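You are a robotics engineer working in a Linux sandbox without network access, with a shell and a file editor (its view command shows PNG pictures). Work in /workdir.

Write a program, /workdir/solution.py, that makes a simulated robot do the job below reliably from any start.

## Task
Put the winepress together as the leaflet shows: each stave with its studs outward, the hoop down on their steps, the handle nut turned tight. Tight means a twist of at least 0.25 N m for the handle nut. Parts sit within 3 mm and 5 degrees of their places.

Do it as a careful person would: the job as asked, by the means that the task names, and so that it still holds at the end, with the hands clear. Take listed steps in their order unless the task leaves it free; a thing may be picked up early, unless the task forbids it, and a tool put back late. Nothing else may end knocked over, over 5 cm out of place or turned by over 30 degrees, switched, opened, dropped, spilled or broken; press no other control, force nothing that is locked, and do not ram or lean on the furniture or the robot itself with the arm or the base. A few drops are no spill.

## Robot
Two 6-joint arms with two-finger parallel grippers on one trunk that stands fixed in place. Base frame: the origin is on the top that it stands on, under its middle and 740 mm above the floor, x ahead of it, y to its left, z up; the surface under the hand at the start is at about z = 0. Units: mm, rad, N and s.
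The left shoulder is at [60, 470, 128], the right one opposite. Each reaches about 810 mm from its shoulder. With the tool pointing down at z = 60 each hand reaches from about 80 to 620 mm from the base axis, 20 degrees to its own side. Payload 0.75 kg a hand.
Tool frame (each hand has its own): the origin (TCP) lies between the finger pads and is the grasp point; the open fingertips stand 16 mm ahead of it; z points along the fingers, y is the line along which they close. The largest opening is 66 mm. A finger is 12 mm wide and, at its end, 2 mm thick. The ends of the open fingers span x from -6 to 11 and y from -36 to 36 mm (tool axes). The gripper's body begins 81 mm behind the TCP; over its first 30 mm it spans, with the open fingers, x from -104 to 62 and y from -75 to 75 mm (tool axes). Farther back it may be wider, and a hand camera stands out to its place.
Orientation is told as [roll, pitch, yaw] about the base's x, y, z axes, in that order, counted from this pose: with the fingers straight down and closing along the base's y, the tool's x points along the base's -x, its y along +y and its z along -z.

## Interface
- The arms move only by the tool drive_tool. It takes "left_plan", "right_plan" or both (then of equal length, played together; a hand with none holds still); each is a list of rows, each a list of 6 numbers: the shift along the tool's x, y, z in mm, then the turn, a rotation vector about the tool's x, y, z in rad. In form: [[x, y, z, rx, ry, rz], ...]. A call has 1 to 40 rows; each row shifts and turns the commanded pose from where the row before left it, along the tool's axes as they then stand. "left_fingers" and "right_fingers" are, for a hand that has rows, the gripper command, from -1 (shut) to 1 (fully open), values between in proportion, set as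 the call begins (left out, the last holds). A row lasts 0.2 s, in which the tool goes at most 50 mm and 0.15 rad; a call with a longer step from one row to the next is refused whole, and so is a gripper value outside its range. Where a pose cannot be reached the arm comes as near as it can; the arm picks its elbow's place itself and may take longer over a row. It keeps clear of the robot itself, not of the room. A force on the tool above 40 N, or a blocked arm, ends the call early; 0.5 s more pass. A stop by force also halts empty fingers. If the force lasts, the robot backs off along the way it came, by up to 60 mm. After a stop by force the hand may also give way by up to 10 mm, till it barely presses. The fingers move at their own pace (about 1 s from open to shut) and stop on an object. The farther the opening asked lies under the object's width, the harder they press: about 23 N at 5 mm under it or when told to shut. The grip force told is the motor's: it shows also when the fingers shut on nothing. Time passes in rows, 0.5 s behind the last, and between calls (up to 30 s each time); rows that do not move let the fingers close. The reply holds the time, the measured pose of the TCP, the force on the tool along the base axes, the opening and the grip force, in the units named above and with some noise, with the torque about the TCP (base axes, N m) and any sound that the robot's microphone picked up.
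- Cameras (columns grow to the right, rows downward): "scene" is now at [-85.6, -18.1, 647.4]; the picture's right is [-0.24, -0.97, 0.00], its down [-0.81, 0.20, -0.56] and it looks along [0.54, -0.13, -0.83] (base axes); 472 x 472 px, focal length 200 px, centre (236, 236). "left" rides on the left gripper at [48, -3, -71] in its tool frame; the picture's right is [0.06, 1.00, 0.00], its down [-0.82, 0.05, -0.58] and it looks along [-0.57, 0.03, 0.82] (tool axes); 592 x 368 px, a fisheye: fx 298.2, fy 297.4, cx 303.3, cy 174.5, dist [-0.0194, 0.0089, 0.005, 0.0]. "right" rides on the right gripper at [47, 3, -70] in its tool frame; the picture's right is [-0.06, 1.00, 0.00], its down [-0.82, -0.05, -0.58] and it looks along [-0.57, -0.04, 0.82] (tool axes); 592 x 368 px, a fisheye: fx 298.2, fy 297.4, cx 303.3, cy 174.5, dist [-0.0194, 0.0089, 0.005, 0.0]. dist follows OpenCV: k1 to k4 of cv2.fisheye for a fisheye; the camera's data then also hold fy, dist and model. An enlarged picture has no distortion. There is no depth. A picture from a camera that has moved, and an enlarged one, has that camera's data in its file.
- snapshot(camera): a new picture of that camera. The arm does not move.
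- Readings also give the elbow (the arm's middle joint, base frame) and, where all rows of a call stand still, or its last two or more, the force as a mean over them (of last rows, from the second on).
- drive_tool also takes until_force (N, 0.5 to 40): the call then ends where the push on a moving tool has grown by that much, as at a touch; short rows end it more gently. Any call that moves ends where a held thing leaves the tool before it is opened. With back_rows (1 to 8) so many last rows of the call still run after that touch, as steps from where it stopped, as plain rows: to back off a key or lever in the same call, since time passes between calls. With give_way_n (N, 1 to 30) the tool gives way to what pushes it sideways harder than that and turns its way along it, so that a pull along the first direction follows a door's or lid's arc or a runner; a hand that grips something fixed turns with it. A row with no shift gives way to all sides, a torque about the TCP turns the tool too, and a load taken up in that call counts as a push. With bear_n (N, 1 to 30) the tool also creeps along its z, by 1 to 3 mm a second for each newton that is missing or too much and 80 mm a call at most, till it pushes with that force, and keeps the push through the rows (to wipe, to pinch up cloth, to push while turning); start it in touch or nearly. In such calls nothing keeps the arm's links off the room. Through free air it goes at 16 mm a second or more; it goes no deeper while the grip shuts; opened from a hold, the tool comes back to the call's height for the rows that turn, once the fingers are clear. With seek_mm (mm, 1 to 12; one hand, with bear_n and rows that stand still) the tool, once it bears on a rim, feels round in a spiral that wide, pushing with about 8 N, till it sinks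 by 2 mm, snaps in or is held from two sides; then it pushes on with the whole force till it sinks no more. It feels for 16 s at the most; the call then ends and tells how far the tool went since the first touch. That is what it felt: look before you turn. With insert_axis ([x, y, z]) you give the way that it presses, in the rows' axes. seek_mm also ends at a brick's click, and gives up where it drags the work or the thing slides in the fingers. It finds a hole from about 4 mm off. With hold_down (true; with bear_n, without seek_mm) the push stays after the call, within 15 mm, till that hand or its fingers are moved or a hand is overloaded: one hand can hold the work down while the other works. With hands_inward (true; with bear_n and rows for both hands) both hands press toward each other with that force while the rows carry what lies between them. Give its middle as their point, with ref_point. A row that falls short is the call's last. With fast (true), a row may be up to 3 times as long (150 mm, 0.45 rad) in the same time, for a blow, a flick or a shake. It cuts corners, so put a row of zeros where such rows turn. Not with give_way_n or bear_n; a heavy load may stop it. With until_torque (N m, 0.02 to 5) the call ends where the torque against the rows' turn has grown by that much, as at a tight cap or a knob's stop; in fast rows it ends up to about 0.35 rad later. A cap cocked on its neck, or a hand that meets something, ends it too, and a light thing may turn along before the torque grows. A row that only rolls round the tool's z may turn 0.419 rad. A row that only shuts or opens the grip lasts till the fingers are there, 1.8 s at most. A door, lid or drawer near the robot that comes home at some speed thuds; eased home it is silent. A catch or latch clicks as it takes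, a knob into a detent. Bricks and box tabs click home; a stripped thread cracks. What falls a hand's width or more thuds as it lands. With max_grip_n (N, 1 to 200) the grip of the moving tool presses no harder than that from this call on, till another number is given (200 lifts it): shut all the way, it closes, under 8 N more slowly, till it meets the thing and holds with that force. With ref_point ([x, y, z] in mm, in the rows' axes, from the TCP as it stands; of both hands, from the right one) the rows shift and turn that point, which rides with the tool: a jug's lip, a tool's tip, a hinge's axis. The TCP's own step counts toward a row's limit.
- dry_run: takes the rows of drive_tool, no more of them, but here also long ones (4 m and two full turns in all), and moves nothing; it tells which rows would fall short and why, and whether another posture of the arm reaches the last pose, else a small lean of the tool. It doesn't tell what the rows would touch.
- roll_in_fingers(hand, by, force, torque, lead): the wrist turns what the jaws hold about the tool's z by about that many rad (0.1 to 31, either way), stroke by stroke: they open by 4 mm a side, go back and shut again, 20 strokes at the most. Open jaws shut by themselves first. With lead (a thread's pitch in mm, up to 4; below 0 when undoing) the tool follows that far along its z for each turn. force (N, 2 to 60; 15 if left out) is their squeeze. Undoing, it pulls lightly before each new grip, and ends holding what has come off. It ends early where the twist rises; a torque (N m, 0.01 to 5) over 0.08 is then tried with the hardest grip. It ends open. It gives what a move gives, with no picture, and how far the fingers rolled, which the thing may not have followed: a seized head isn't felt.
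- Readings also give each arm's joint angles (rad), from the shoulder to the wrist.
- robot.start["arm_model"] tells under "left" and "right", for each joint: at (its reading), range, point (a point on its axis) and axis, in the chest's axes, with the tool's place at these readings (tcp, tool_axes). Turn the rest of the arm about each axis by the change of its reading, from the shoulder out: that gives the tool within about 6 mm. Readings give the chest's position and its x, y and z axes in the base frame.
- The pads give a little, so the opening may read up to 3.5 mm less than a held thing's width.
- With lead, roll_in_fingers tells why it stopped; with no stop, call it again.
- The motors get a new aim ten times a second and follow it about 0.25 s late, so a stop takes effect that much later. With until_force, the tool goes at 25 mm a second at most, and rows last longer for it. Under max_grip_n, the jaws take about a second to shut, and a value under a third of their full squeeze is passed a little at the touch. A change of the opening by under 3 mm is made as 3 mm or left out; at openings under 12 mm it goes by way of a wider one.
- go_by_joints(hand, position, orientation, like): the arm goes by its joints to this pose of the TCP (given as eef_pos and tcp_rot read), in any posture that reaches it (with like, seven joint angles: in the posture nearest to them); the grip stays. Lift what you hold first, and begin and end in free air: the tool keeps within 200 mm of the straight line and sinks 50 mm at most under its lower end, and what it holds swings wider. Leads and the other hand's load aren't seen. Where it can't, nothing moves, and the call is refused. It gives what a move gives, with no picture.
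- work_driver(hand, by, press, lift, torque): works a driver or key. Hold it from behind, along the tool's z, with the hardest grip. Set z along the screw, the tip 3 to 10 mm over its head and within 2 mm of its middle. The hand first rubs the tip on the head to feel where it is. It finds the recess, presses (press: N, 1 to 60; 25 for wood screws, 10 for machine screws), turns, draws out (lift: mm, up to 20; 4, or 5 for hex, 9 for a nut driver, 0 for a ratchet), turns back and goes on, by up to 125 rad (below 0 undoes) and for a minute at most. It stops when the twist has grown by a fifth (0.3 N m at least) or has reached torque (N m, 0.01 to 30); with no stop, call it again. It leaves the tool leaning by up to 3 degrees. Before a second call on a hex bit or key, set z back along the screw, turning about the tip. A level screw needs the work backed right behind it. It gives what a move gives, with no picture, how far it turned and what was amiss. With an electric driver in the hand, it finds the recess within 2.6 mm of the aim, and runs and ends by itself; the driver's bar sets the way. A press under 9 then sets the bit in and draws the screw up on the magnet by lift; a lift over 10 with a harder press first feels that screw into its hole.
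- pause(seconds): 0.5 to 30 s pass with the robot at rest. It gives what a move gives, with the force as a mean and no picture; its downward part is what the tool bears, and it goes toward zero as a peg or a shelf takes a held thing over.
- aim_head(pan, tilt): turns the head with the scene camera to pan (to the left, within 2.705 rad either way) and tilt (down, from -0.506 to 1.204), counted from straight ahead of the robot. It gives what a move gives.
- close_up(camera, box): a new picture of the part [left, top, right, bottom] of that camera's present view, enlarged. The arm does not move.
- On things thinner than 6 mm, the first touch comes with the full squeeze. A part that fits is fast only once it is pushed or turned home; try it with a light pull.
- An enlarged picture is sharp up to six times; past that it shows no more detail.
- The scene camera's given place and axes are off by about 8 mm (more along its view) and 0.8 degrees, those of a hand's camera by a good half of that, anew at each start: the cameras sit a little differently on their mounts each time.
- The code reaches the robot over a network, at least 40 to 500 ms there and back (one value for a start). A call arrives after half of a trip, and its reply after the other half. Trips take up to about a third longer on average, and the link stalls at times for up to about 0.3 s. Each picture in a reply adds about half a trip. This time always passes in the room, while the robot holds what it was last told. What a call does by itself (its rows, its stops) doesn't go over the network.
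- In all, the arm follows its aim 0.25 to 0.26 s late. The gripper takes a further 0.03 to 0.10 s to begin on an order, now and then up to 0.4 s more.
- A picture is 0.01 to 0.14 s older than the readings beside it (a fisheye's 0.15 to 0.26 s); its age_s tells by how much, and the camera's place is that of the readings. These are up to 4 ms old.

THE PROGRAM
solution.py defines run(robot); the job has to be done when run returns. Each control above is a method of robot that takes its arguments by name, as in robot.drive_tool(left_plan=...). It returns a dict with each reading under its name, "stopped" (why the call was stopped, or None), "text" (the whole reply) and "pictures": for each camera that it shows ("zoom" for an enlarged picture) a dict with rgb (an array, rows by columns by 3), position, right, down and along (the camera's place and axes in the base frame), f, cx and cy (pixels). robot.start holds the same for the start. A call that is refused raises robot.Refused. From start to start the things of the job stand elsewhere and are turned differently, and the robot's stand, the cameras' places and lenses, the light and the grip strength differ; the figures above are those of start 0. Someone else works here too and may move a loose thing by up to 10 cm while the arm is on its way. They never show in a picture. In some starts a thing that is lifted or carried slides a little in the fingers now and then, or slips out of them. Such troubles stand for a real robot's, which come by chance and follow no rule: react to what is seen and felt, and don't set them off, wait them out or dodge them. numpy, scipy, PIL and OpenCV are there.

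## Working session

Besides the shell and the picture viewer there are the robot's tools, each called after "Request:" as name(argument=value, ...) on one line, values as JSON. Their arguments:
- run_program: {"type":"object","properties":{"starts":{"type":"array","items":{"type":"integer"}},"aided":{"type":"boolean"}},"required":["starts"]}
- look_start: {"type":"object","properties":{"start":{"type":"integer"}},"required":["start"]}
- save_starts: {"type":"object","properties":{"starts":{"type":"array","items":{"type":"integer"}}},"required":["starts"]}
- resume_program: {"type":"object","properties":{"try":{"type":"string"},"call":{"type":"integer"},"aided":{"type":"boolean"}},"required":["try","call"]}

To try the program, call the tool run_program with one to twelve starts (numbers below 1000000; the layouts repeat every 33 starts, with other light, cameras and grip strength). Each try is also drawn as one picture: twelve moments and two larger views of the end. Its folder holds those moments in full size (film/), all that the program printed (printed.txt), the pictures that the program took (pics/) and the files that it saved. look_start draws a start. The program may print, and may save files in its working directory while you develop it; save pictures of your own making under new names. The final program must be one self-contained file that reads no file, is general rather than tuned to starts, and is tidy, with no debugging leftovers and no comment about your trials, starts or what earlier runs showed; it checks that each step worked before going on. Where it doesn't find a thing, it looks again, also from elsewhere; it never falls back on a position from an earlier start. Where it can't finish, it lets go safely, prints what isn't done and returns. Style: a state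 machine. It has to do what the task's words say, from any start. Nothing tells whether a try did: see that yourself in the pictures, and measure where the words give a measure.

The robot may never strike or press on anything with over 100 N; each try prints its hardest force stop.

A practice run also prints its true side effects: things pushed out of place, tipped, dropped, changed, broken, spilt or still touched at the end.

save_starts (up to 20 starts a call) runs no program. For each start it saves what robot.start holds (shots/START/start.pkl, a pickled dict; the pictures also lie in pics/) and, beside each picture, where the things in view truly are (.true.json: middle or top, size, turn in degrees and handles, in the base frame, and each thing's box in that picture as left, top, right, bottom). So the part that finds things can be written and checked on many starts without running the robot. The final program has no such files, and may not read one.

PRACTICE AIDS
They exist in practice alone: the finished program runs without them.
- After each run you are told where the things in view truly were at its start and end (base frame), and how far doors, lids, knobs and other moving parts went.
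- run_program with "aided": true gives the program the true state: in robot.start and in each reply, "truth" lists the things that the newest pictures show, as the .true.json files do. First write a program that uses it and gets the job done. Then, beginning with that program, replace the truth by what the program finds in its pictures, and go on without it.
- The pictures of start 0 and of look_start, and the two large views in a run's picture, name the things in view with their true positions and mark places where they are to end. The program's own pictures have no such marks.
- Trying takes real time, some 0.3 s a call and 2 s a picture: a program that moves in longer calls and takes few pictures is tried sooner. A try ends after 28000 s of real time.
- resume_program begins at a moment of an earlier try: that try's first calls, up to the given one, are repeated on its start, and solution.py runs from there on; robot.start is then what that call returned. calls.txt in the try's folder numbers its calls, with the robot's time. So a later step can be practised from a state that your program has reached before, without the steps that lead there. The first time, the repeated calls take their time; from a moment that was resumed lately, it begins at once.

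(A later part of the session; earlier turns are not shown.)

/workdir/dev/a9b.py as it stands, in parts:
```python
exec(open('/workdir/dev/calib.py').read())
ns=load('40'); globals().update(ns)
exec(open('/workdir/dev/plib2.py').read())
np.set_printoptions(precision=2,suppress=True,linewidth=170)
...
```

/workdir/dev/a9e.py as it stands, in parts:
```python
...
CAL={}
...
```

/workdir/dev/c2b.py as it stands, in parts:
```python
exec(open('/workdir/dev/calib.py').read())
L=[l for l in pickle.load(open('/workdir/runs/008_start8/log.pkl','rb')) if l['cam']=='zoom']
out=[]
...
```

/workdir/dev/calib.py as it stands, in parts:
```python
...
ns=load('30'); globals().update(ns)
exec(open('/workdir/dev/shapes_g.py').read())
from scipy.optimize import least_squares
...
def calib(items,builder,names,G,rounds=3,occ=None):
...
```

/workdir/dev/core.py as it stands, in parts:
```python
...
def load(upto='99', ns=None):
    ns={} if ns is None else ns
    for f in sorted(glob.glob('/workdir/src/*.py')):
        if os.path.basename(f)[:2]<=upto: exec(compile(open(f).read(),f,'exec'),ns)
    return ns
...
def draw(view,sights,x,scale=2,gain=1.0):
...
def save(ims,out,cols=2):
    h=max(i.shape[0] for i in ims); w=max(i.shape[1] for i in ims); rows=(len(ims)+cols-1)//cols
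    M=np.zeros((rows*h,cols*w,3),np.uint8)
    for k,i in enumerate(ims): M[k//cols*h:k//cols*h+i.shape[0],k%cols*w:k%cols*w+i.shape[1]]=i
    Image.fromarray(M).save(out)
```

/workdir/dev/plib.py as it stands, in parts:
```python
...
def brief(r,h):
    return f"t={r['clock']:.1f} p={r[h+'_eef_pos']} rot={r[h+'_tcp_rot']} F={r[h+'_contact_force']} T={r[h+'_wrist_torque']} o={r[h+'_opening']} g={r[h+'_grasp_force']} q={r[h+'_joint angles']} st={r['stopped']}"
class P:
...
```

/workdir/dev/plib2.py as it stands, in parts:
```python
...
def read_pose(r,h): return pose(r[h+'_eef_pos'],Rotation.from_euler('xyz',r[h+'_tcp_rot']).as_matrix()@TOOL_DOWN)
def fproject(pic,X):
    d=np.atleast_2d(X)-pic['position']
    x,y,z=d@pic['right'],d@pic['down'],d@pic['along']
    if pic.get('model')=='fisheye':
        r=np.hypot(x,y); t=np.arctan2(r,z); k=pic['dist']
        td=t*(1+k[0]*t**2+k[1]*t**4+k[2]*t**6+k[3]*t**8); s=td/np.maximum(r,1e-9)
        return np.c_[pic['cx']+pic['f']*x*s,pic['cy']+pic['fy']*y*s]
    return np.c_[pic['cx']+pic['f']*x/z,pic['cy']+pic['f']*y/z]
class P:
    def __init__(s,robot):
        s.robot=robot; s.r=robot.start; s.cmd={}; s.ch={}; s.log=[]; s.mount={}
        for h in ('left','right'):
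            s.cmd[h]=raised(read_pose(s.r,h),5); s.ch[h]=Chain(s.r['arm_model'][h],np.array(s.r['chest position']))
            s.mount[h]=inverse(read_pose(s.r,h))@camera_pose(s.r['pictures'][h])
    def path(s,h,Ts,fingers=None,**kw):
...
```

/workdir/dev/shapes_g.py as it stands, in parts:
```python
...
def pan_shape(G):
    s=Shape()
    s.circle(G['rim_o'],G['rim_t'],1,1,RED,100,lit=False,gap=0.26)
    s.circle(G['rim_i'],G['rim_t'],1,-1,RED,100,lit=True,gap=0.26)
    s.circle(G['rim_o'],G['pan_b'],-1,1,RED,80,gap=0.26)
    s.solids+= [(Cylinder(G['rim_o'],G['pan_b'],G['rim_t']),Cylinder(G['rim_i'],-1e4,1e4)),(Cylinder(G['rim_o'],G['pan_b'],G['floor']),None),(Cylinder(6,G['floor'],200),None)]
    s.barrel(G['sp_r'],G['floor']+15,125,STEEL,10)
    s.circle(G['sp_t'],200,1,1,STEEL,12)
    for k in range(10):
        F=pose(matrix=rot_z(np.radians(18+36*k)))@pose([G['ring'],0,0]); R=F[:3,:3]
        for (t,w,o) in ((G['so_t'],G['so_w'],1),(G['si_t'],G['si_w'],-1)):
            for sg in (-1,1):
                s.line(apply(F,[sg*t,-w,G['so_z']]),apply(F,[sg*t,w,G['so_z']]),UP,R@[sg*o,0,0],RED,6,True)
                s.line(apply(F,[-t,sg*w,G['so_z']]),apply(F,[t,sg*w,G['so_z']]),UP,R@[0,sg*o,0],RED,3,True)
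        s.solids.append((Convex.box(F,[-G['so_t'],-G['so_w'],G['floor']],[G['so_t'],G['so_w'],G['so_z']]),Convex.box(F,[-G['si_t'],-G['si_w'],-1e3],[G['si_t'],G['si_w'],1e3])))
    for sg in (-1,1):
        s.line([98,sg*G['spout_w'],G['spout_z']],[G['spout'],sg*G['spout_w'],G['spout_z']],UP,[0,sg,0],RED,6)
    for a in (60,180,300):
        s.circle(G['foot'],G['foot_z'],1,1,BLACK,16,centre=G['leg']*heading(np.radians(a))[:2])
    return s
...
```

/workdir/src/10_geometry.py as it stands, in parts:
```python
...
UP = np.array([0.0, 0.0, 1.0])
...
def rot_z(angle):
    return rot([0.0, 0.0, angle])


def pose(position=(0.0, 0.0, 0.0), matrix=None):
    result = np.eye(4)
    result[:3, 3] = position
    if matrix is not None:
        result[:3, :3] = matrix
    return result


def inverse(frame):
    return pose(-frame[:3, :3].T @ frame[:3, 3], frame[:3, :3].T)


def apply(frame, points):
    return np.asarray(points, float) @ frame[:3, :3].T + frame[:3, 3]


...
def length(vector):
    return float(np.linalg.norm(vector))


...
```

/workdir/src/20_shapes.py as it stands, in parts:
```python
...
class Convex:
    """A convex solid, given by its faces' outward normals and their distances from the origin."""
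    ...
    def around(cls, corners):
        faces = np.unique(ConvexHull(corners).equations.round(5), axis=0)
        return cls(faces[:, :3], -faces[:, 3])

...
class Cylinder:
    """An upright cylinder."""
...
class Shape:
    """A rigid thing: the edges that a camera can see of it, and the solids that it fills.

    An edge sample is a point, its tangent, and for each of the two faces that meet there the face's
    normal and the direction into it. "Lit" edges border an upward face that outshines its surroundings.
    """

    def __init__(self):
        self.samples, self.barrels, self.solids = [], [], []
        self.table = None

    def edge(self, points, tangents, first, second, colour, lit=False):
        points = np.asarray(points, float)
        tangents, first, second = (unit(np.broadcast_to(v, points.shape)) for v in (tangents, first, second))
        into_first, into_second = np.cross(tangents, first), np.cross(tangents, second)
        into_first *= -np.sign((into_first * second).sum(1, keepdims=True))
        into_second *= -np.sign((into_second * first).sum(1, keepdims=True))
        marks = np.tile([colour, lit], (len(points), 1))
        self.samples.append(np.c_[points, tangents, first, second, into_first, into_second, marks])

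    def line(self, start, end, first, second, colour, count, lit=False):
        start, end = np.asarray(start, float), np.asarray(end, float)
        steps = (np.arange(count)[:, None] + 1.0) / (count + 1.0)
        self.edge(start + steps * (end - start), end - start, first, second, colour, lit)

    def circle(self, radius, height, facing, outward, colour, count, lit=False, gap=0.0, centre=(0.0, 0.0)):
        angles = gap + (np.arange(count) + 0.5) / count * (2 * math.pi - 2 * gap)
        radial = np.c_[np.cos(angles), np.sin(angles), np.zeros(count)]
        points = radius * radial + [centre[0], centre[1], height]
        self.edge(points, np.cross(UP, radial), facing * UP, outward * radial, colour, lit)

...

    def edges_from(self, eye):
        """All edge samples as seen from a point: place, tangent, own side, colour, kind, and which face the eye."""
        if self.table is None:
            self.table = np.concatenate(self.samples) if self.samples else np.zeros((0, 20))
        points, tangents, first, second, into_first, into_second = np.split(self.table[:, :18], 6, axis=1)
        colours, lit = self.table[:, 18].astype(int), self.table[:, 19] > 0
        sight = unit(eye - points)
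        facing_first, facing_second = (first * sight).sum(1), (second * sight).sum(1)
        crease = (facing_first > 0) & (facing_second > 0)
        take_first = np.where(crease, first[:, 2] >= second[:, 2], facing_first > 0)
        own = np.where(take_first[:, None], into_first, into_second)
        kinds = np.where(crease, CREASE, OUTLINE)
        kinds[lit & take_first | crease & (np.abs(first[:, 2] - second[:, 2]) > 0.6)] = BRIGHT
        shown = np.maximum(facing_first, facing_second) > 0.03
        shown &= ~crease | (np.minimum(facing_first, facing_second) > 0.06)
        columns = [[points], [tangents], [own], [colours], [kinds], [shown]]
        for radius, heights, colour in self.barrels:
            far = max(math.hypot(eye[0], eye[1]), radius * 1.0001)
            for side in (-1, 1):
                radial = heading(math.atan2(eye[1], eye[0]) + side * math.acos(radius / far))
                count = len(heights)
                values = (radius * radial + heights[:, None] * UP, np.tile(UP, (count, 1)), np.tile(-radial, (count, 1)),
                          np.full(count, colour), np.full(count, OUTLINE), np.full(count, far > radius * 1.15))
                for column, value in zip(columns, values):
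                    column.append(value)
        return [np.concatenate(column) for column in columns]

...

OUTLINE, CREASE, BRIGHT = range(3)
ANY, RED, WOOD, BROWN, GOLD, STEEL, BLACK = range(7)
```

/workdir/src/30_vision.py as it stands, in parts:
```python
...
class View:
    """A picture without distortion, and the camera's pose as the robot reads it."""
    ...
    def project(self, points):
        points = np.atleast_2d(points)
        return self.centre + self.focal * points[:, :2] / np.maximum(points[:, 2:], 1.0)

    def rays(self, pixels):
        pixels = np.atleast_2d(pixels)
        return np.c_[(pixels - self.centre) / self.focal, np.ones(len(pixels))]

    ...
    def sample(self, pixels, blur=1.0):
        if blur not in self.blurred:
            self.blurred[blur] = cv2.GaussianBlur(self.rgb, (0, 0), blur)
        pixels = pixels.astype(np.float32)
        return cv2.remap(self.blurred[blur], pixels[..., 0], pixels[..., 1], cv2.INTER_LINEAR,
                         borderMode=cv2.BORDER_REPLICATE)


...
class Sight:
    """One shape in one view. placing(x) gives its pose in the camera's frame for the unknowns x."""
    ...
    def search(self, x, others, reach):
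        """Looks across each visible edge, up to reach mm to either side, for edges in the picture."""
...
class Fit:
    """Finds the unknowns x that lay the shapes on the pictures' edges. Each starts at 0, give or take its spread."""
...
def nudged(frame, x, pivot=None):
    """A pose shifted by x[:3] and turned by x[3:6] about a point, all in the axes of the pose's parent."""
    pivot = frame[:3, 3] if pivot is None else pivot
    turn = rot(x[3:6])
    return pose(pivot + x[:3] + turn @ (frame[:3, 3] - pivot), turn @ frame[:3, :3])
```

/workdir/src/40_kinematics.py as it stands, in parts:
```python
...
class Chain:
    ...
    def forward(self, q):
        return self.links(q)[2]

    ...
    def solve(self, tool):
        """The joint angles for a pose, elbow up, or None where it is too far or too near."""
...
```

View /workdir/tmp/m.png

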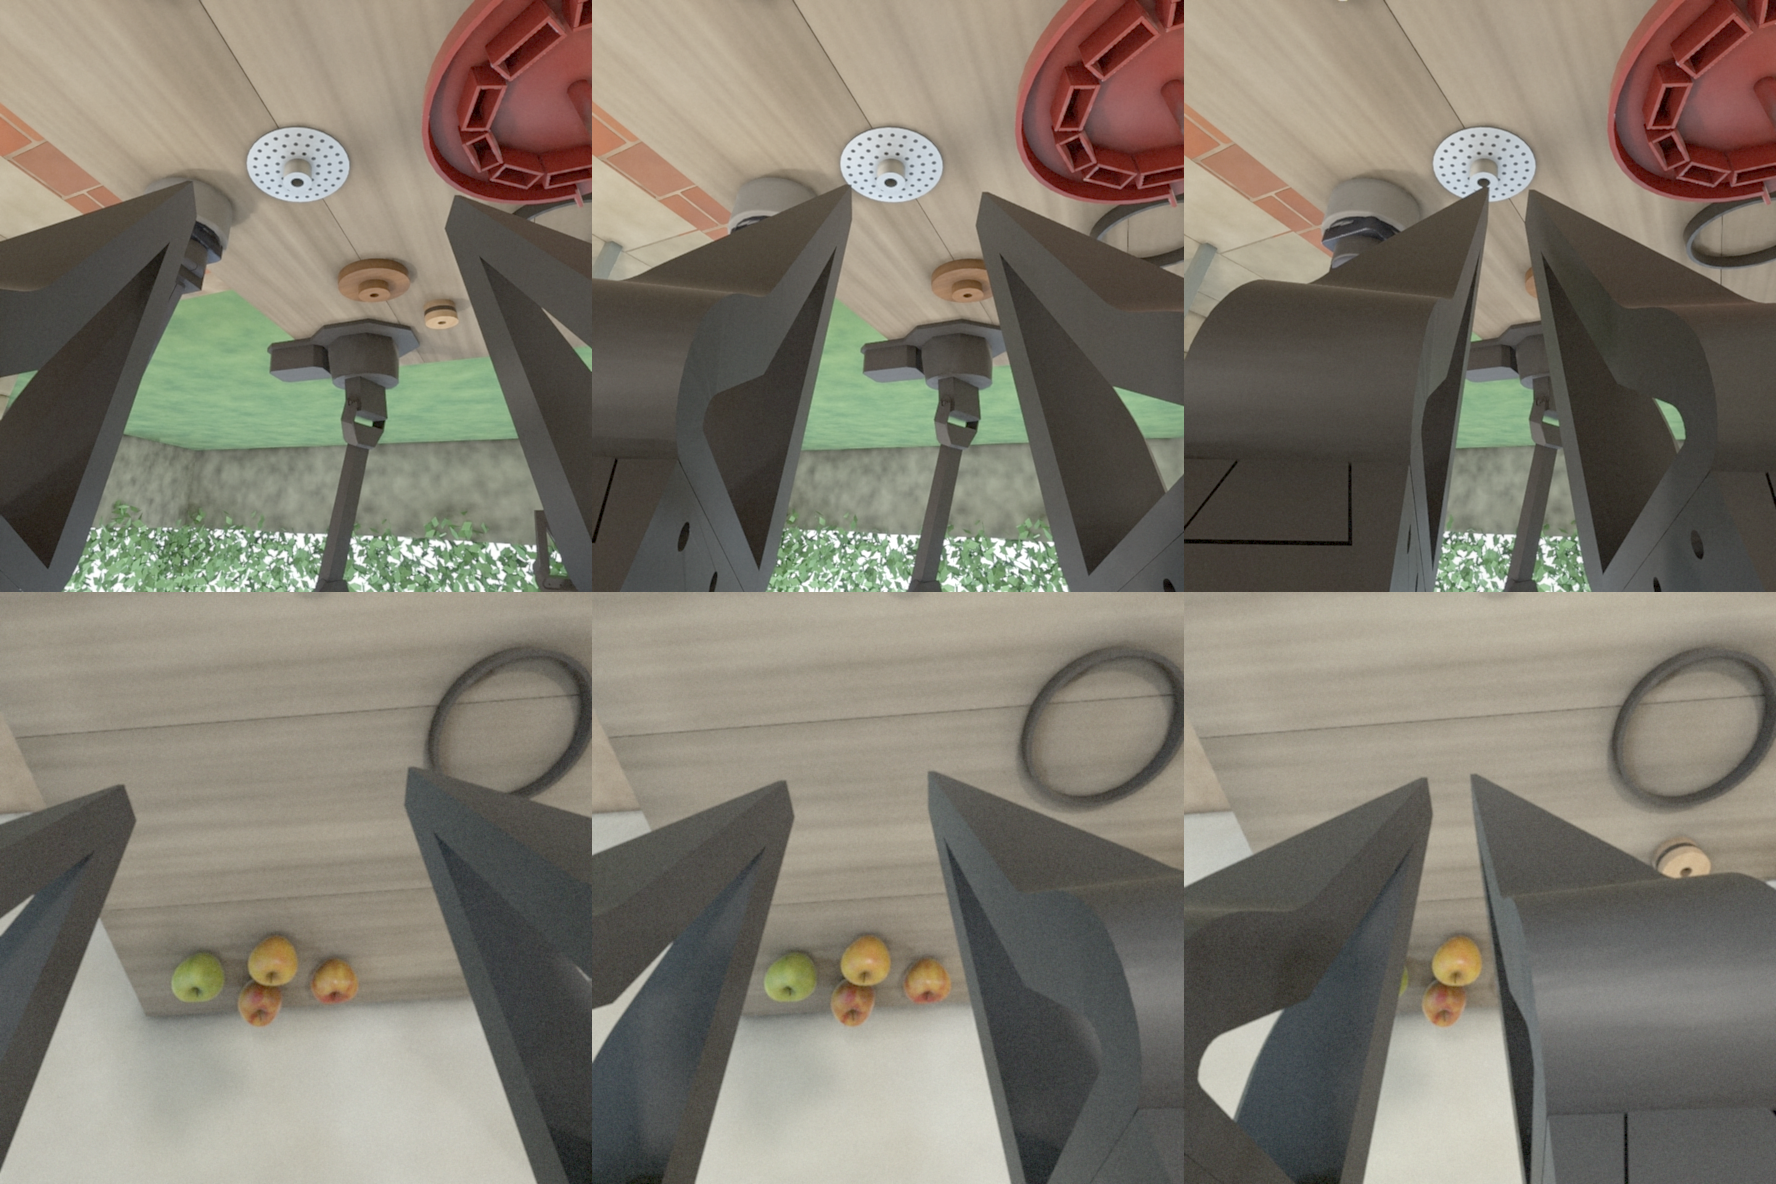

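```bash
cd /workdir && cat > dev/c3.py <<'E'
exec(open('/workdir/dev/calib.py').read())
ns=load('40'); globals().update(ns)
exec(open('/workdir/dev/plib2.py').read())
np.set_printoptions(precision=2,suppress=True,linewidth=170)
def undist(p,f=400,n=592):
    q=dict(p); u,v=np.meshgrid(np.arange(n)+.5-n/2,np.arange(n)+.5-n/2)
    X=np.c_[u.ravel()/f,v.ravel()/f,np.ones(n*n)]@np.array([p['right'],p['down'],p['along']])+p['position']
    m=(fproject(p,X)-0.5).reshape(n,n,2).astype(np.float32)
    q.update(rgb=cv2.remap(p['rgb'],m[...,0],m[...,1],cv2.INTER_CUBIC,borderMode=cv2.BORDER_REPLICATE),f=f,cx=n/2,cy=n/2); return q
F=dict(zt=16,xa=-4,xb=8,tt=2,sa=.15,sb=.15,so=.4,toe=0,gap=0)
def fingers(F,o):
    s=Shape()
    for sg in(-1,1):
        def C(x,outer,d):
            return np.array([F['xa']-F['sa']*d if x<0 else F['xb']+F['sb']*d, sg*(o/2+F['gap']+F['toe']*d+(F['tt']+F['so']*d if outer else 0)),F['zt']-d])
        ni,no,na,nb=[0,-sg,0],[0,sg,F['so']],[-1,0,F['sa']],[1,0,F['sb']]
        s.line(C(-1,0,0),C(-1,0,50),ni,na,BLACK,20)
        s.line(C(1,1,0),C(1,1,35),no,nb,BLACK,16)
        s.line(C(-1,0,0),C(1,0,0),ni,UP,BLACK,8)
        s.line(C(1,0,0),C(1,1,0),nb,UP,BLACK,2)
    return s
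items=[]
d=pickle.load(open('runs/008_start8/log.pkl','rb'))
for i in range(36,42):
    e=d[i]; h='left' if i<39 else 'right'; v=View(e['pic']); items.append([v,inverse(v.camera)@read_pose(e['read'],h),e['read'][h+'_opening'],h])
for s in range(0,33):
    st=pickle.load(open(f'shots/{s}/start.pkl','rb'))
    for h in('left','right'):
        v=View(undist(st['pictures'][h])); items.append([v,inverse(v.camera)@read_pose(st,h),st[h+'_opening'],(s,h)])
def place(T0,x): return T0@inverse(nudged(np.eye(4),x,np.array([48.,0,-71])))
X={}
names=list(F)
for r in range(4):
    M=[]
    for it in items:
        v,T0,o,key=it; sh=fingers(F,o); sg=Sight(v,sh,lambda x,T0=T0:place(T0,x))
        f=Fit([sg],[3,3,3,.006,.006,.006],8 if r<2 else 2,start=X.get(key)); X.setdefault(key,f.x)
        if r<2 and (not isinstance(key,str) or o>60): X[key]=f.x
        sg.search(f.x,[sg],2.0 if r<2 else 1.0)
        near=sg.worth*np.exp(-0.5*(sg.found/(6 if r<2 else 2.5))**2); k=near.argmax(1); ok=near.max(1)>0.25
        M.append((sg.index[ok],(sg.pixels+sg.normals*sg.found[np.arange(len(k)),k][:,None])[ok],sg.normals[ok],f.x,sg))
    keys=[k for k in X if all(m[4].support>(.35 if r<1 else .6) for it,m in zip(items,M) if it[3]==k) or isinstance(k,str)]
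    from scipy.sparse import lil_matrix
    use=[(it,m) for it,m in zip(items,M) if it[3] in keys]; n=len(names)
    def res(p):
        g=dict(zip(names,p[:n])); o=[(p[:n]-[F[k] for k in names])*.1]; cache={}
        for it,m in use:
            x=p[n+6*keys.index(it[3]):][:6]*[1,1,1,.01,.01,.01]
            if it[2] not in cache: cache[it[2]]=np.concatenate(fingers(g,it[2]).samples)[:,:3]
            o.append(((it[0].project(apply(place(it[1],x),cache[it[2]][m[0]]))-m[1])*m[2]).sum(1))
        return np.concatenate(o+[p[n:]/np.tile([3,3,3,.5,.5,.5],len(keys))*.5])
    p0=np.r_[[F[k] for k in names],np.concatenate([X[k]/[1,1,1,.01,.01,.01] for k in keys])]
    S=lil_matrix((len(res(p0)),len(p0)));S[:,:n]=1;row=n
    for it,m in use:
        j=n+6*keys.index(it[3]); S[row:row+len(m[0]),j:j+6]=1; row+=len(m[0])
    for j in range(len(p0)-n): S[row+j,n+j]=1
    J=lambda p: __import__('scipy.optimize._numdiff',fromlist=['x']).approx_derivative(res,p,sparsity=S).toarray()
    o=least_squares(res,p0,jac=J,loss='soft_l1',f_scale=.5,max_nfev=15,x_scale='jac')
    F=dict(zip(names,o.x[:n]))
    for i,k in enumerate(keys): X[k]=o.x[n+6*i:][:6]*[1,1,1,.01,.01,.01]
    A=o.x[n:].reshape(-1,6); print({k:round(float(v),3) for k,v in F.items()},len(keys),'med',np.median(np.abs(o.fun)).round(2),A.mean(0),A.std(0))
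print(X['left'],X['right'],X[(8,'left')],X[(8,'right')],'\n',X[(2,'left')],X[(2,'right')],X[(20,'left')],X[(20,'right')])
print(np.round([m[4].support for m in M],2))
save([draw(it[0],[m[4]],m[3],1,1.5) for it,m in list(zip(items,M))[:9]],'tmp/m.png',3)
E
python3 dev/c3.py
```

```text
{'zt': 16.32, 'xa': -3.142, 'xb': 7.085, 'tt': 1.423, 'sa': 0.183, 'sb': 0.2, 'so': 0.418, 'toe': 0.008, 'gap': 0.056} 66 med 0.25 [-1.74  0.42  0.58 -0.09  0.15 -0.04] [3.25 2.43 4.23 0.8  0.6  0.57]
{'zt': 15.4, 'xa': -1.347, 'xb': 8.626, 'tt': 1.701, 'sa': 0.324, 'sb': 0.208, 'so': 0.332, 'toe': 0.082, 'gap': 0.004} 65 med 0.14 [-0.13  0.31 -0.07 -0.1  -0.03 -0.15] [3.59 3.07 4.15 0.55 0.48 0.64]
{'zt': 15.471, 'xa': -1.37, 'xb': 8.613, 'tt': 1.721, 'sa': 0.351, 'sb': 0.205, 'so': 0.328, 'toe': 0.096, 'gap': 0.036} 65 med 0.13 [-0.1   0.29 -0.1  -0.11 -0.03 -0.16] [3.63 3.15 4.18 0.62 0.51 0.61]
{'zt': 15.395, 'xa': -1.292, 'xb': 8.696, 'tt': 1.718, 'sa': 0.352, 'sb': 0.205, 'so': 0.327, 'toe': 0.097, 'gap': 0.036} 66 med 0.13 [-0.11  0.3  -0.09 -0.11 -0.03 -0.13] [3.65 3.08 4.24 0.61 0.5  0.57]
[ 5.97 -6.35 -6.28 -0.01 -0.   -0.  ] [ 0.56  7.67 -0.34 -0.01  0.01 -0.  ] [ 6.24 -6.08 -6.3  -0.   -0.   -0.  ] [ 0.57  8.2   0.12 -0.    0.    0.  ] 
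 [-1.65 -0.14 -1.08 -0.01 -0.   -0.01] [ 0.72 -0.49 -0.24  0.   -0.    0.01] [ 0.02 -6.36  3.29  0.   -0.    0.  ] [-2.51  1.28  0.43  0.   -0.    0.  ]
[0.9  0.96 0.95 0.95 0.98 0.98 0.97 0.57 0.97 0.94 0.98 0.94 0.71 0.94 0.94 0.97 0.91 0.96 0.97 0.96 0.96 0.68 0.98 0.97 0.98 0.95 0.96 0.88 0.98 0.99 0.97 0.98 0.94
 0.97 0.92 0.94 0.7  0.6  0.98 0.37 0.98 0.95 0.99 0.99 0.96 0.83 0.98 0.96 0.93 0.93 0.92 0.94 0.96 0.97 0.95 0.92 0.96 0.95 0.98 0.98 0.99 0.98 0.98 0.98 0.63 0.98
 0.98 0.99 0.98 0.95 0.98 0.94]
```

View /workdir/tmp/m.png

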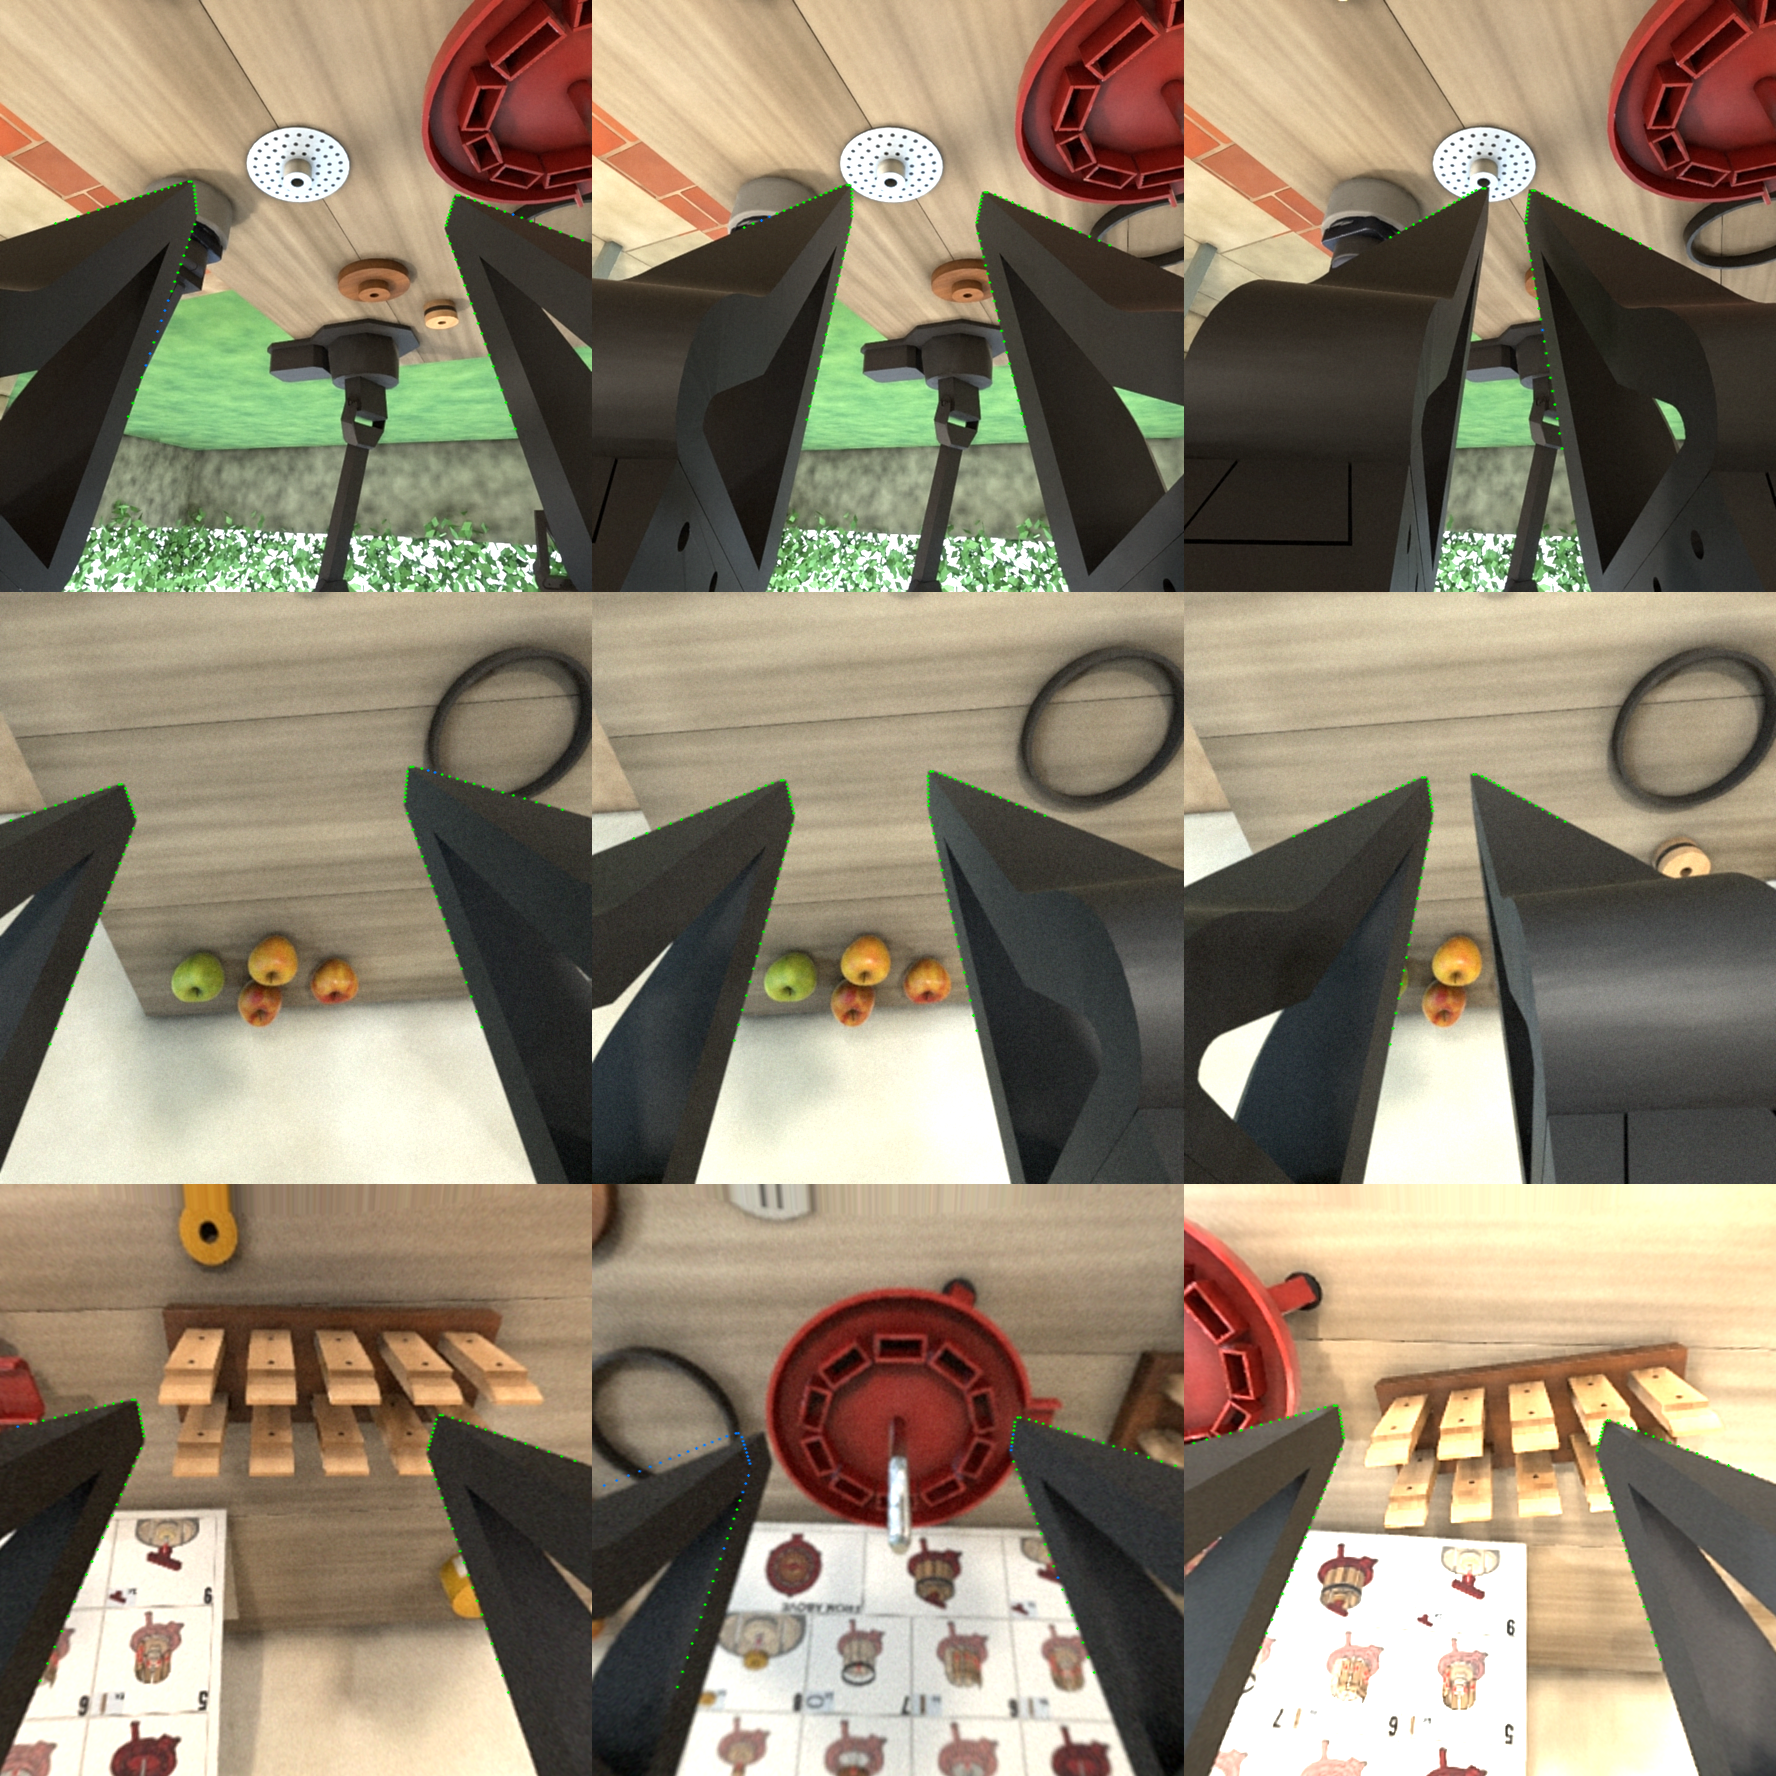

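```bash
cd /workdir
python3 - <<'E'
import re
p='/workdir/src/20_shapes.py'; s=open(p).read()
s=s.replace('''    def edges_from(self, eye):''','''    def block(self, corners, colour, step):
        """A convex solid of which only the outline counts."""
        corners = np.asarray(corners, float)
        hull = ConvexHull(corners)
        for face, neighbours in enumerate(hull.neighbors):
            for other in neighbours[neighbours > face]:
                first, second = hull.equations[[face, other], :3]
                start, end = corners[np.intersect1d(hull.simplices[face], hull.simplices[other])]
                if first @ second < 0.999:
                    self.line(start, end, first, second, colour, max(1, round(length(end - start) / step)), RIDGE)
        self.solids.append((Convex.around(corners), None))

    def edges_from(self, eye):''')
s=s.replace("lit=False","mark=PLAIN").replace("[colour, lit]","[colour, mark]").replace("colour, lit)","colour, mark)")
s=s.replace("colours, lit = self.table[:, 18].astype(int), self.table[:, 19] > 0","colours, marks = self.table[:, 18:].astype(int).T")
s=s.replace("kinds[lit & take_first |","kinds[(marks == LIT) & take_first |")
s=s.replace("shown &= ~crease | (np.minimum(facing_first, facing_second) > 0.06)","shown &= ~crease | (np.minimum(facing_first, facing_second) > 0.06) & (marks != RIDGE)")
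s=s.replace('''

OUTLINE, CREASE, BRIGHT = range(3)
ANY, RED, WOOD, BROWN, GOLD, STEEL, BLACK = range(7)
''','')
s=s.replace('''shapes

''','''shapes

PLAIN, LIT, RIDGE = range(3)
OUTLINE, CREASE, BRIGHT = range(3)
ANY, RED, WOOD, BROWN, GOLD, STEEL, BLACK, WHITE = range(8)

''',1)
s=s.replace('''"Lit" edges border an upward face that outshines its surroundings.''','''A LIT edge borders an upward face that outshines its surroundings;
    a RIDGE shows only where it is part of the outline.''')
open(p,'w').write(s)
p='/workdir/dev/shapes_g.py'; s=open(p).read()
s=s.replace("lit=False,","").replace("lit=True","mark=LIT")
open(p,'w').write(s)
E
cat > dev/c4.py <<'E'
exec(open('/workdir/dev/a9e.py').read())
N=dict(L=42,w=6.5,z0=30,z1=46,c=2.5,r=14.5,rb=6,rc=13,zc=25)
def nut(N):
    s=Shape(); c=N['c']; h=np.array([N['L'],N['w'],(N['z1']-N['z0'])/2]); m=np.array([0,0,(N['z1']+N['z0'])/2])
    base=np.array([42,6.5,8.]); S=[(np.array([a,b,d]),np.where(np.arange(3)==k,0,1)) for a in(-1,1) for b in(-1,1) for d in(-1,1) for k in range(3)]
    ref=np.array([sg*(base-2.5*k) for sg,k in S]); P=np.array([m+sg*(h-c*k) for sg,k in S]); hull=ConvexHull(ref)
    for f,nb in enumerate(hull.neighbors):
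        for o in nb[nb>f]:
            a,b=hull.equations[[f,o],:3]; i,j=np.intersect1d(hull.simplices[f],hull.simplices[o])
            if a@b<.999: s.line(P[i],P[j],a,b,RED,max(1,round(length(ref[i]-ref[j])/3)),RIDGE)
    s.solids.append((Convex.around(P),None))
    s.circle(N['r'],0,-1,1,RED,40,RIDGE); s.circle(N['rc'],N['zc'],1,1,RED,40,RIDGE)
    s.solids.append((Cylinder(11,0,N['zc']),None))
    return s
items=[];X={}
for s,x0 in ((2,(193,215)),(20,(96,284))):
    st,log=pickle.load(open(f'runs/009_start{s}/log.pkl','rb')); c=CAL[s]; V=[]
    for e in log:
        if e.get('tag')=='nut':
            v=View(e['pic'])
            if e['h']=='scene': C=c['scene']@v.camera
            else:
                R=read_pose(e['read'],'left'); C=c['ch'].forward(c['ch'].solve(R)+c['off'])@c['mount']@inverse(R@c['M'])@v.camera
            V.append((v,C))
    m=lambda v:((v.rgb[...,0]>1.9*v.rgb[...,1])&(v.rgb[...,0]>50))
    v,C=V[1]; d=C[:3,:3]@v.rays(np.argwhere(m(v))[:,::-1].mean(0))[0]; p=C[:3,3]+d*(35-C[2,3])/d[2]
    best=None
    for a in np.arange(0,np.pi,.3):
        sh=nut(N); S=[Sight(v,sh,lambda x,C=C,k=k:inverse(C@pose(x[3+3*k:6+3*k]))@pose([p[0]+x[0],p[1]+x[1],0],rot_z(a+x[2]))) for k,(v,C) in enumerate(V)]
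        f=Fit(S,[10,10,.3]+[1]*12,8); sc=sum(q.support for q in S)
        if best is None or sc>best[0]: best=(sc,np.r_[p[:2]+f.x[:2],a+f.x[2],f.x[3:]])
    X[s]=best[1]; print(best)
    items+=[(s,k,v,C) for k,(v,C) in enumerate(V)]
pl=lambda x,k,C: inverse(C@pose(x[3+3*k:6+3*k]))@pose([x[0],x[1],0],rot_z(x[2]))
names=[n for n in N if n!='rb']; n=len(names)
for r in range(5):
    M=[]
    for s,k,v,C in items:
        sg=Sight(v,nut(N),lambda x,k=k,C=C:pl(x,k,C)); sg.search(X[s],[sg],3.0 if r<2 else 1.0)
        near=sg.worth*np.exp(-0.5*(sg.found/sg.scale/(2 if r<2 else .7))**2); j=near.argmax(1); ok=near.max(1)>0.25; sg.hits=near.max(1)
        M.append((sg.index[ok],(sg.pixels+sg.normals*sg.found[np.arange(len(j)),j][:,None])[ok],sg.normals[ok],sg))
    def res(p):
        g=dict(zip(names,p[:n])); P=np.concatenate(nut(g).samples)[:,:3]; xs={2:p[n:n+15],20:p[n+15:]}; o=[(p[:n]-[N[k] for k in names])*.3,xs[2][3:]/.5,xs[20][3:]/.3]
        for (s,k,v,C),m in zip(items,M): o.append(((v.project(apply(pl(xs[s],k,C),P[m[0]]))-m[1])*m[2]).sum(1))
        return np.concatenate(o)
    o=least_squares(res,np.r_[[N[k] for k in names],X[2],X[20]],loss='cauchy',f_scale=1,max_nfev=15,x_scale='jac')
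    N.update(zip(names,o.x[:n])); X={2:o.x[n:n+15],20:o.x[n+15:]}; print({k:round(float(v),2) for k,v in N.items()},np.median(np.abs(o.fun)).round(2))
print(X)
save([cv2.resize(draw(v,[m[3]],X[s],1),(400,400)) for (s,k,v,C),m in zip(items,M) if k],'tmp/m.png',3)
E
python3 dev/c4.py
```

```text
[ 4.68  0.74  0.54  0.09  0.71 -1.26 -1.5   3.36  0.18  0.59  2.33  3.41 -0.27 -0.01 -0.02  1.63  1.37 -0.07 -5.24  2.45 -7.75 -0.54 -0.51  1.1  -0.28 -0.24 -0.2 ]
[-0.52  2.85 -0.85  0.9   0.61 -1.18  0.19 -1.44  3.74 -6.58 -2.56  5.76 -0.34 -0.42 -0.26  0.77  0.68 -0.47 -4.33  1.31 -8.75  1.61  0.8   5.8  -0.35 -0.34 -0.29]
(1.4007912387751167, array([193.76, 219.12,   2.35,  -1.48,  -1.1 ,  -0.32,  -2.38,   1.12,   0.16,  -0.13,  -0.36,  -0.24,   0.56,   0.53,   0.28]))
(2.1014453460525138, array([ 98.84, 294.84,   1.32,  -0.86,   1.66,  -0.95,   0.86,   0.9 ,  -0.45,  -1.2 ,   1.44,  -0.13,   0.7 ,   2.97,   0.81]))
{'L': 41.54, 'w': 6.86, 'z0': 22.66, 'z1': 38.92, 'c': 3.89, 'r': 15.24, 'rb': 6.0, 'rc': 12.74, 'zc': 22.55} 0.27
{'L': 41.32, 'w': 6.91, 'z0': 22.31, 'z1': 38.16, 'c': 3.97, 'r': 15.47, 'rb': 6.0, 'rc': 12.81, 'zc': 22.03} 0.3
{'L': 41.64, 'w': 6.97, 'z0': 22.23, 'z1': 38.11, 'c': 3.93, 'r': 15.71, 'rb': 6.0, 'rc': 12.93, 'zc': 22.08} 0.23
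{'L': 41.73, 'w': 6.99, 'z0': 22.19, 'z1': 38.09, 'c': 4.02, 'r': 15.71, 'rb': 6.0, 'rc': 12.93, 'zc': 22.06} 0.2
{'L': 41.74, 'w': 6.99, 'z0': 22.19, 'z1': 38.02, 'c': 4.01, 'r': 15.72, 'rb': 6.0, 'rc': 12.94, 'zc': 22.02} 0.2
{2: array([196.15, 219.91,   2.35,  -0.48,   1.06,  -7.59,   0.13,   1.6 ,  -3.74,   0.14,  -9.07,   4.39,  -0.34,   2.9 ,  -2.49]), 20: array([ 99.69, 293.46,   1.32,  -0.03,   0.04,  -5.73,   0.95,  -0.06,  -0.15,   0.97,  -1.12,   0.09,  -0.17,   0.14,  -1.24])}
```

View /workdir/tmp/m.png

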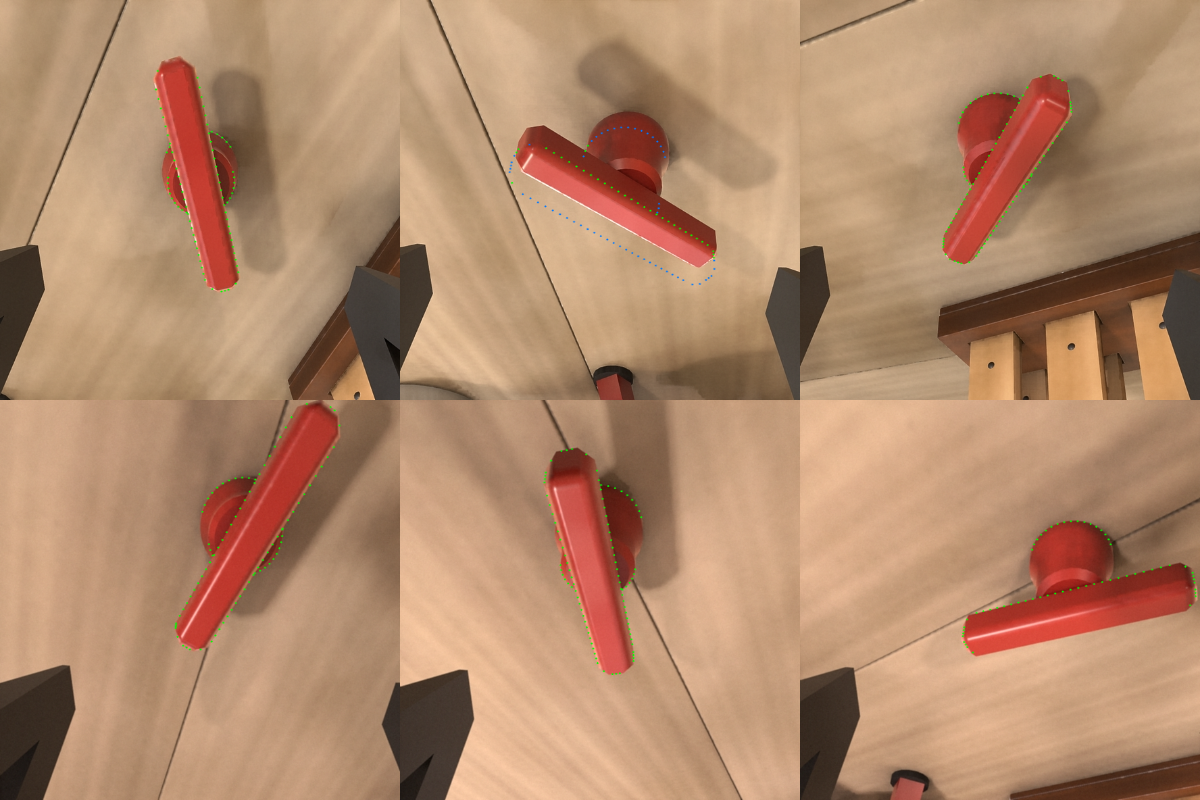

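```bash
cd /workdir
cat shots/1/pics/000_scene.true.json | head -c 700; python3 -c "import matplotlib; print(matplotlib.__version__)"; python3 - <<'E'
import pickle,numpy as np
st=pickle.load(open('/workdir/shots/1/start.pkl','rb')); print(st['arm_model']['left']['range'], st.keys()); print(st['text'][:1500])
import json
print([ [t['yaw'] for t in json.load(open(f'/workdir/shots/{s}/pics/000_scene.true.json')) if t['name']=='press pan'] for s in range(33)])
E
tail -5 runs/009_start2/calls.txt
```

```text
{"time_s": 0.0, "things": [{"name": "press pan", "centre": [354.0, 15.0, 100.0], "size": [195.0, 226.0, 200.0], "yaw": -96.0, "tilt": 0, "foot_top_z": [0.0, 200.0], "box": [198, 202, 255, 262]}, {"name": "stave", "centre": [429.0, 380.0, 62.0], "size": [28.0, 12.0, 112.0], "yaw": -82.0, "tilt": 0, "foot_top_z": [6.0, 118.0], "box": [116, 207, 134, 227]}, {"name": "stave", "centre": [436.0, 332.0, 62.0], "size": [28.0, 12.0, 112.0], "yaw": -82.0, "tilt": 0, "foot_top_z": [6.0, 118.0], "box": [131, 205, 148, 225]}, {"name": "stave", "centre": [443.0, 285.0, 62.0], "size": [28.0, 12.0, 112.0], "yaw": -82.0, "tilt": 0, "foot_top_z": [6.0, 118.0], "box": [145, 203, 161, 223]}, {"name": "stave", "[[-3.05433, 3.05433], [-1.81514, 1.22173], [0.0, 0.0], [0.03491, 3.10669], [-3.05433, 3.05433], [-1.8326, 2.19911], [-3.05433, 3.05433]] dict_keys(['stopped', 'text', 'clock', 'left_eef_pos', 'left_tcp_rot', 'left_contact_force', 'left_wrist_torque', 'left_opening', 'left_grasp_force', 'left_joint angles', 'left_elbow', 'right_eef_pos', 'right_tcp_rot', 'right_contact_force', 'right_wrist_torque', 'right_opening', 'right_grasp_force', 'right_joint angles', 'right_elbow', 'chest position', 'chest axes', 'head pan, tilt', 'pictures', 'arm_model'])
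clock: 0.0
left_eef_pos: [337.7, 245.7, 263.5]
left_tcp_rot: [0.007, 0.01, -0.004]
left_contact_force: [0.0, -0.2, 1.0]
left_wrist_torque: [0.03, -0.04, 0.0]
left_opening: 65.9
left_grasp_force: 0.0
left_joint angles: [0.679, 0.007, 0.0, 1.443, 0.002, 1.703, 0.675]
left_elbow: [107.9, 430.9, 427.9]
right_eef_pos: [283.1, -55.6, 262.1]
right_tcp_rot: [-0.014, 0.009, 0.005]
right_contact_force: [0.8, 1.0, 1.0]
right_wrist_torque: [0.01, 0.0, 0.0]
right_opening: 65.9
right_grasp_force: 0.1
right_joint angles: [1.077, 0.469, 0.0, 0.785, 0.002, 1.902, 1.072]
right_elbow: [149.0, -304.3, 368.9]
chest position: [-0.1, -0.1, 128.0]
chest axes: [[1.0, 0.0, 0.0], [0.0, 1.0, 0.0], [0.0, 0.0, 1.0]]
head pan, tilt: [-0.028, 0.956]
198 164.4 s drive_tool
199 164.6 s close_up
200 167.9 s drive_tool
201 169.1 s drive_tool
202 169.2 s close_upTraceback (most recent call last):
  File "<string>", line 1, in <module>
    import matplotlib; print(matplotlib.__version__)
    ^^^^^^^^^^^^^^^^^
ModuleNotFoundError: No module named 'matplotlib'
Traceback (most recent call last):
  File "<stdin>", line 4, in <module>
TypeError: string indices must be integers, not 'str'
```

```bash
cd /workdir && cat > dev/col.py <<'E'
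exec(open('/workdir/dev/calib.py').read())
np.set_printoptions(precision=2,suppress=True,linewidth=170)
from collections import defaultdict
D=defaultdict(list); yaws=[]
def feat(rgb,t):
    L=np.log((rgb+6)/(t+6)); return np.stack([L[...,0]-L[...,1],L[...,2]-L[...,1],L.mean(-1)],-1)
for s in range(33):
    st=pickle.load(open(f'shots/{s}/start.pkl','rb')); th=json.load(open(f'shots/{s}/pics/000_scene.true.json'))['things']
    v=View(st['pictures']['scene']); g=np.array([[x,y,0] for x in range(50,500,10) for y in range(-350,350,10)])
    px=v.sample(v.project(apply(inverse(v.camera),g))[None],0.5)[0]; t=np.median(px,0)
    if s<12: print(t,end=' ')
    D['table'].append(feat(px,t)[::10])
    for o in th:
        l,tp,r,b=o['box']; n=o['name']
        if n=='press pan': yaws.append(o['yaw'])
        w,h=r-l,b-tp
        f={'press pan':(.3,.5,.7,.75),'stave':(.4,.3,.6,.6),'drain disc':(.25,.3,.75,.75),'pressing plate':(.28,.28,.72,.72),'spacer block':(.35,.25,.65,.5),'hoop':(0,0,1,1)}.get(n)
        if f is None: print(n); continue
        P=v.rgb[int(tp+f[1]*h):int(tp+f[3]*h)+1,int(l+f[0]*w):int(l+f[2]*w)+1].reshape(-1,3)
        if n=='hoop': P=P[np.argsort(P.sum(1))[:len(P)//8]]
        if len(P): D[n].append(np.median(feat(P,t),0)[None])
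print(yaws)
for n,x in D.items():
    x=np.concatenate(x); print(n,len(x)); print(np.percentile(x,[3,15,50,85,97],axis=0).T)
E
python3 dev/col.py
```

```text
[104.67  89.96  71.69] [114.49  96.18  76.73] [115.57 106.13  89.05] [132.06 118.35  96.2 ] [134.99 121.61 103.45] [176.05 153.74 123.09] [144.34 125.73  94.62] [132.36 123.24 104.95] [122.77 102.88  81.53] [102.69  92.29  75.83] [97.6  83.78 66.84] [135.83 119.87  93.94] thrust washer
[179.0, -96.0, -92.0, 97.0, -83.0, 98.0, -89.0, -91.0, 14.0, 171.0, -97.0, -96.0, 105.0, -85.0, -101.0, -89.0, 93.0, -90.0, -96.0, -79.0, -91.0, 94.0, -81.0, 176.0, -92.0, -89.0, -96.0, 180.0, -92.0, -93.0, -87.0, -91.0, -84.0]
table 10395
[[-0.07 -0.03 -0.01  0.25  0.91]
 [-0.21 -0.02  0.01  0.04  0.1 ]
 [-1.21 -0.57 -0.    0.15  0.23]]
press pan 33
[[ 0.76  0.78  0.81  0.85  0.92]
 [-0.01  0.01  0.03  0.04  0.04]
 [-0.91 -0.83 -0.78 -0.73 -0.69]]
stave 330
[[ 0.1   0.12  0.14  0.16  0.18]
 [-0.24 -0.21 -0.19 -0.17 -0.15]
 [-0.35 -0.21 -0.04  0.11  0.17]]
hoop 33
[[-0.01  0.02  0.03  0.07  0.09]
 [-0.21 -0.16 -0.09 -0.04 -0.02]
 [-1.76 -1.69 -1.46 -1.31 -1.23]]
drain disc 33
[[-0.11 -0.1  -0.09 -0.08 -0.07]
 [ 0.06  0.07  0.09  0.11  0.13]
 [ 0.03  0.06  0.11  0.14  0.22]]
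pressing plate 33
[[ 0.22  0.24  0.25  0.26  0.27]
 [-0.25 -0.24 -0.21 -0.18 -0.17]
 [-0.6  -0.43 -0.36 -0.3  -0.29]]
spacer block 65
[[ 0.06  0.07  0.09  0.1   0.12]
 [-0.16 -0.14 -0.12 -0.09 -0.06]
 [-0.16  0.16  0.25  0.36  0.41]]
```

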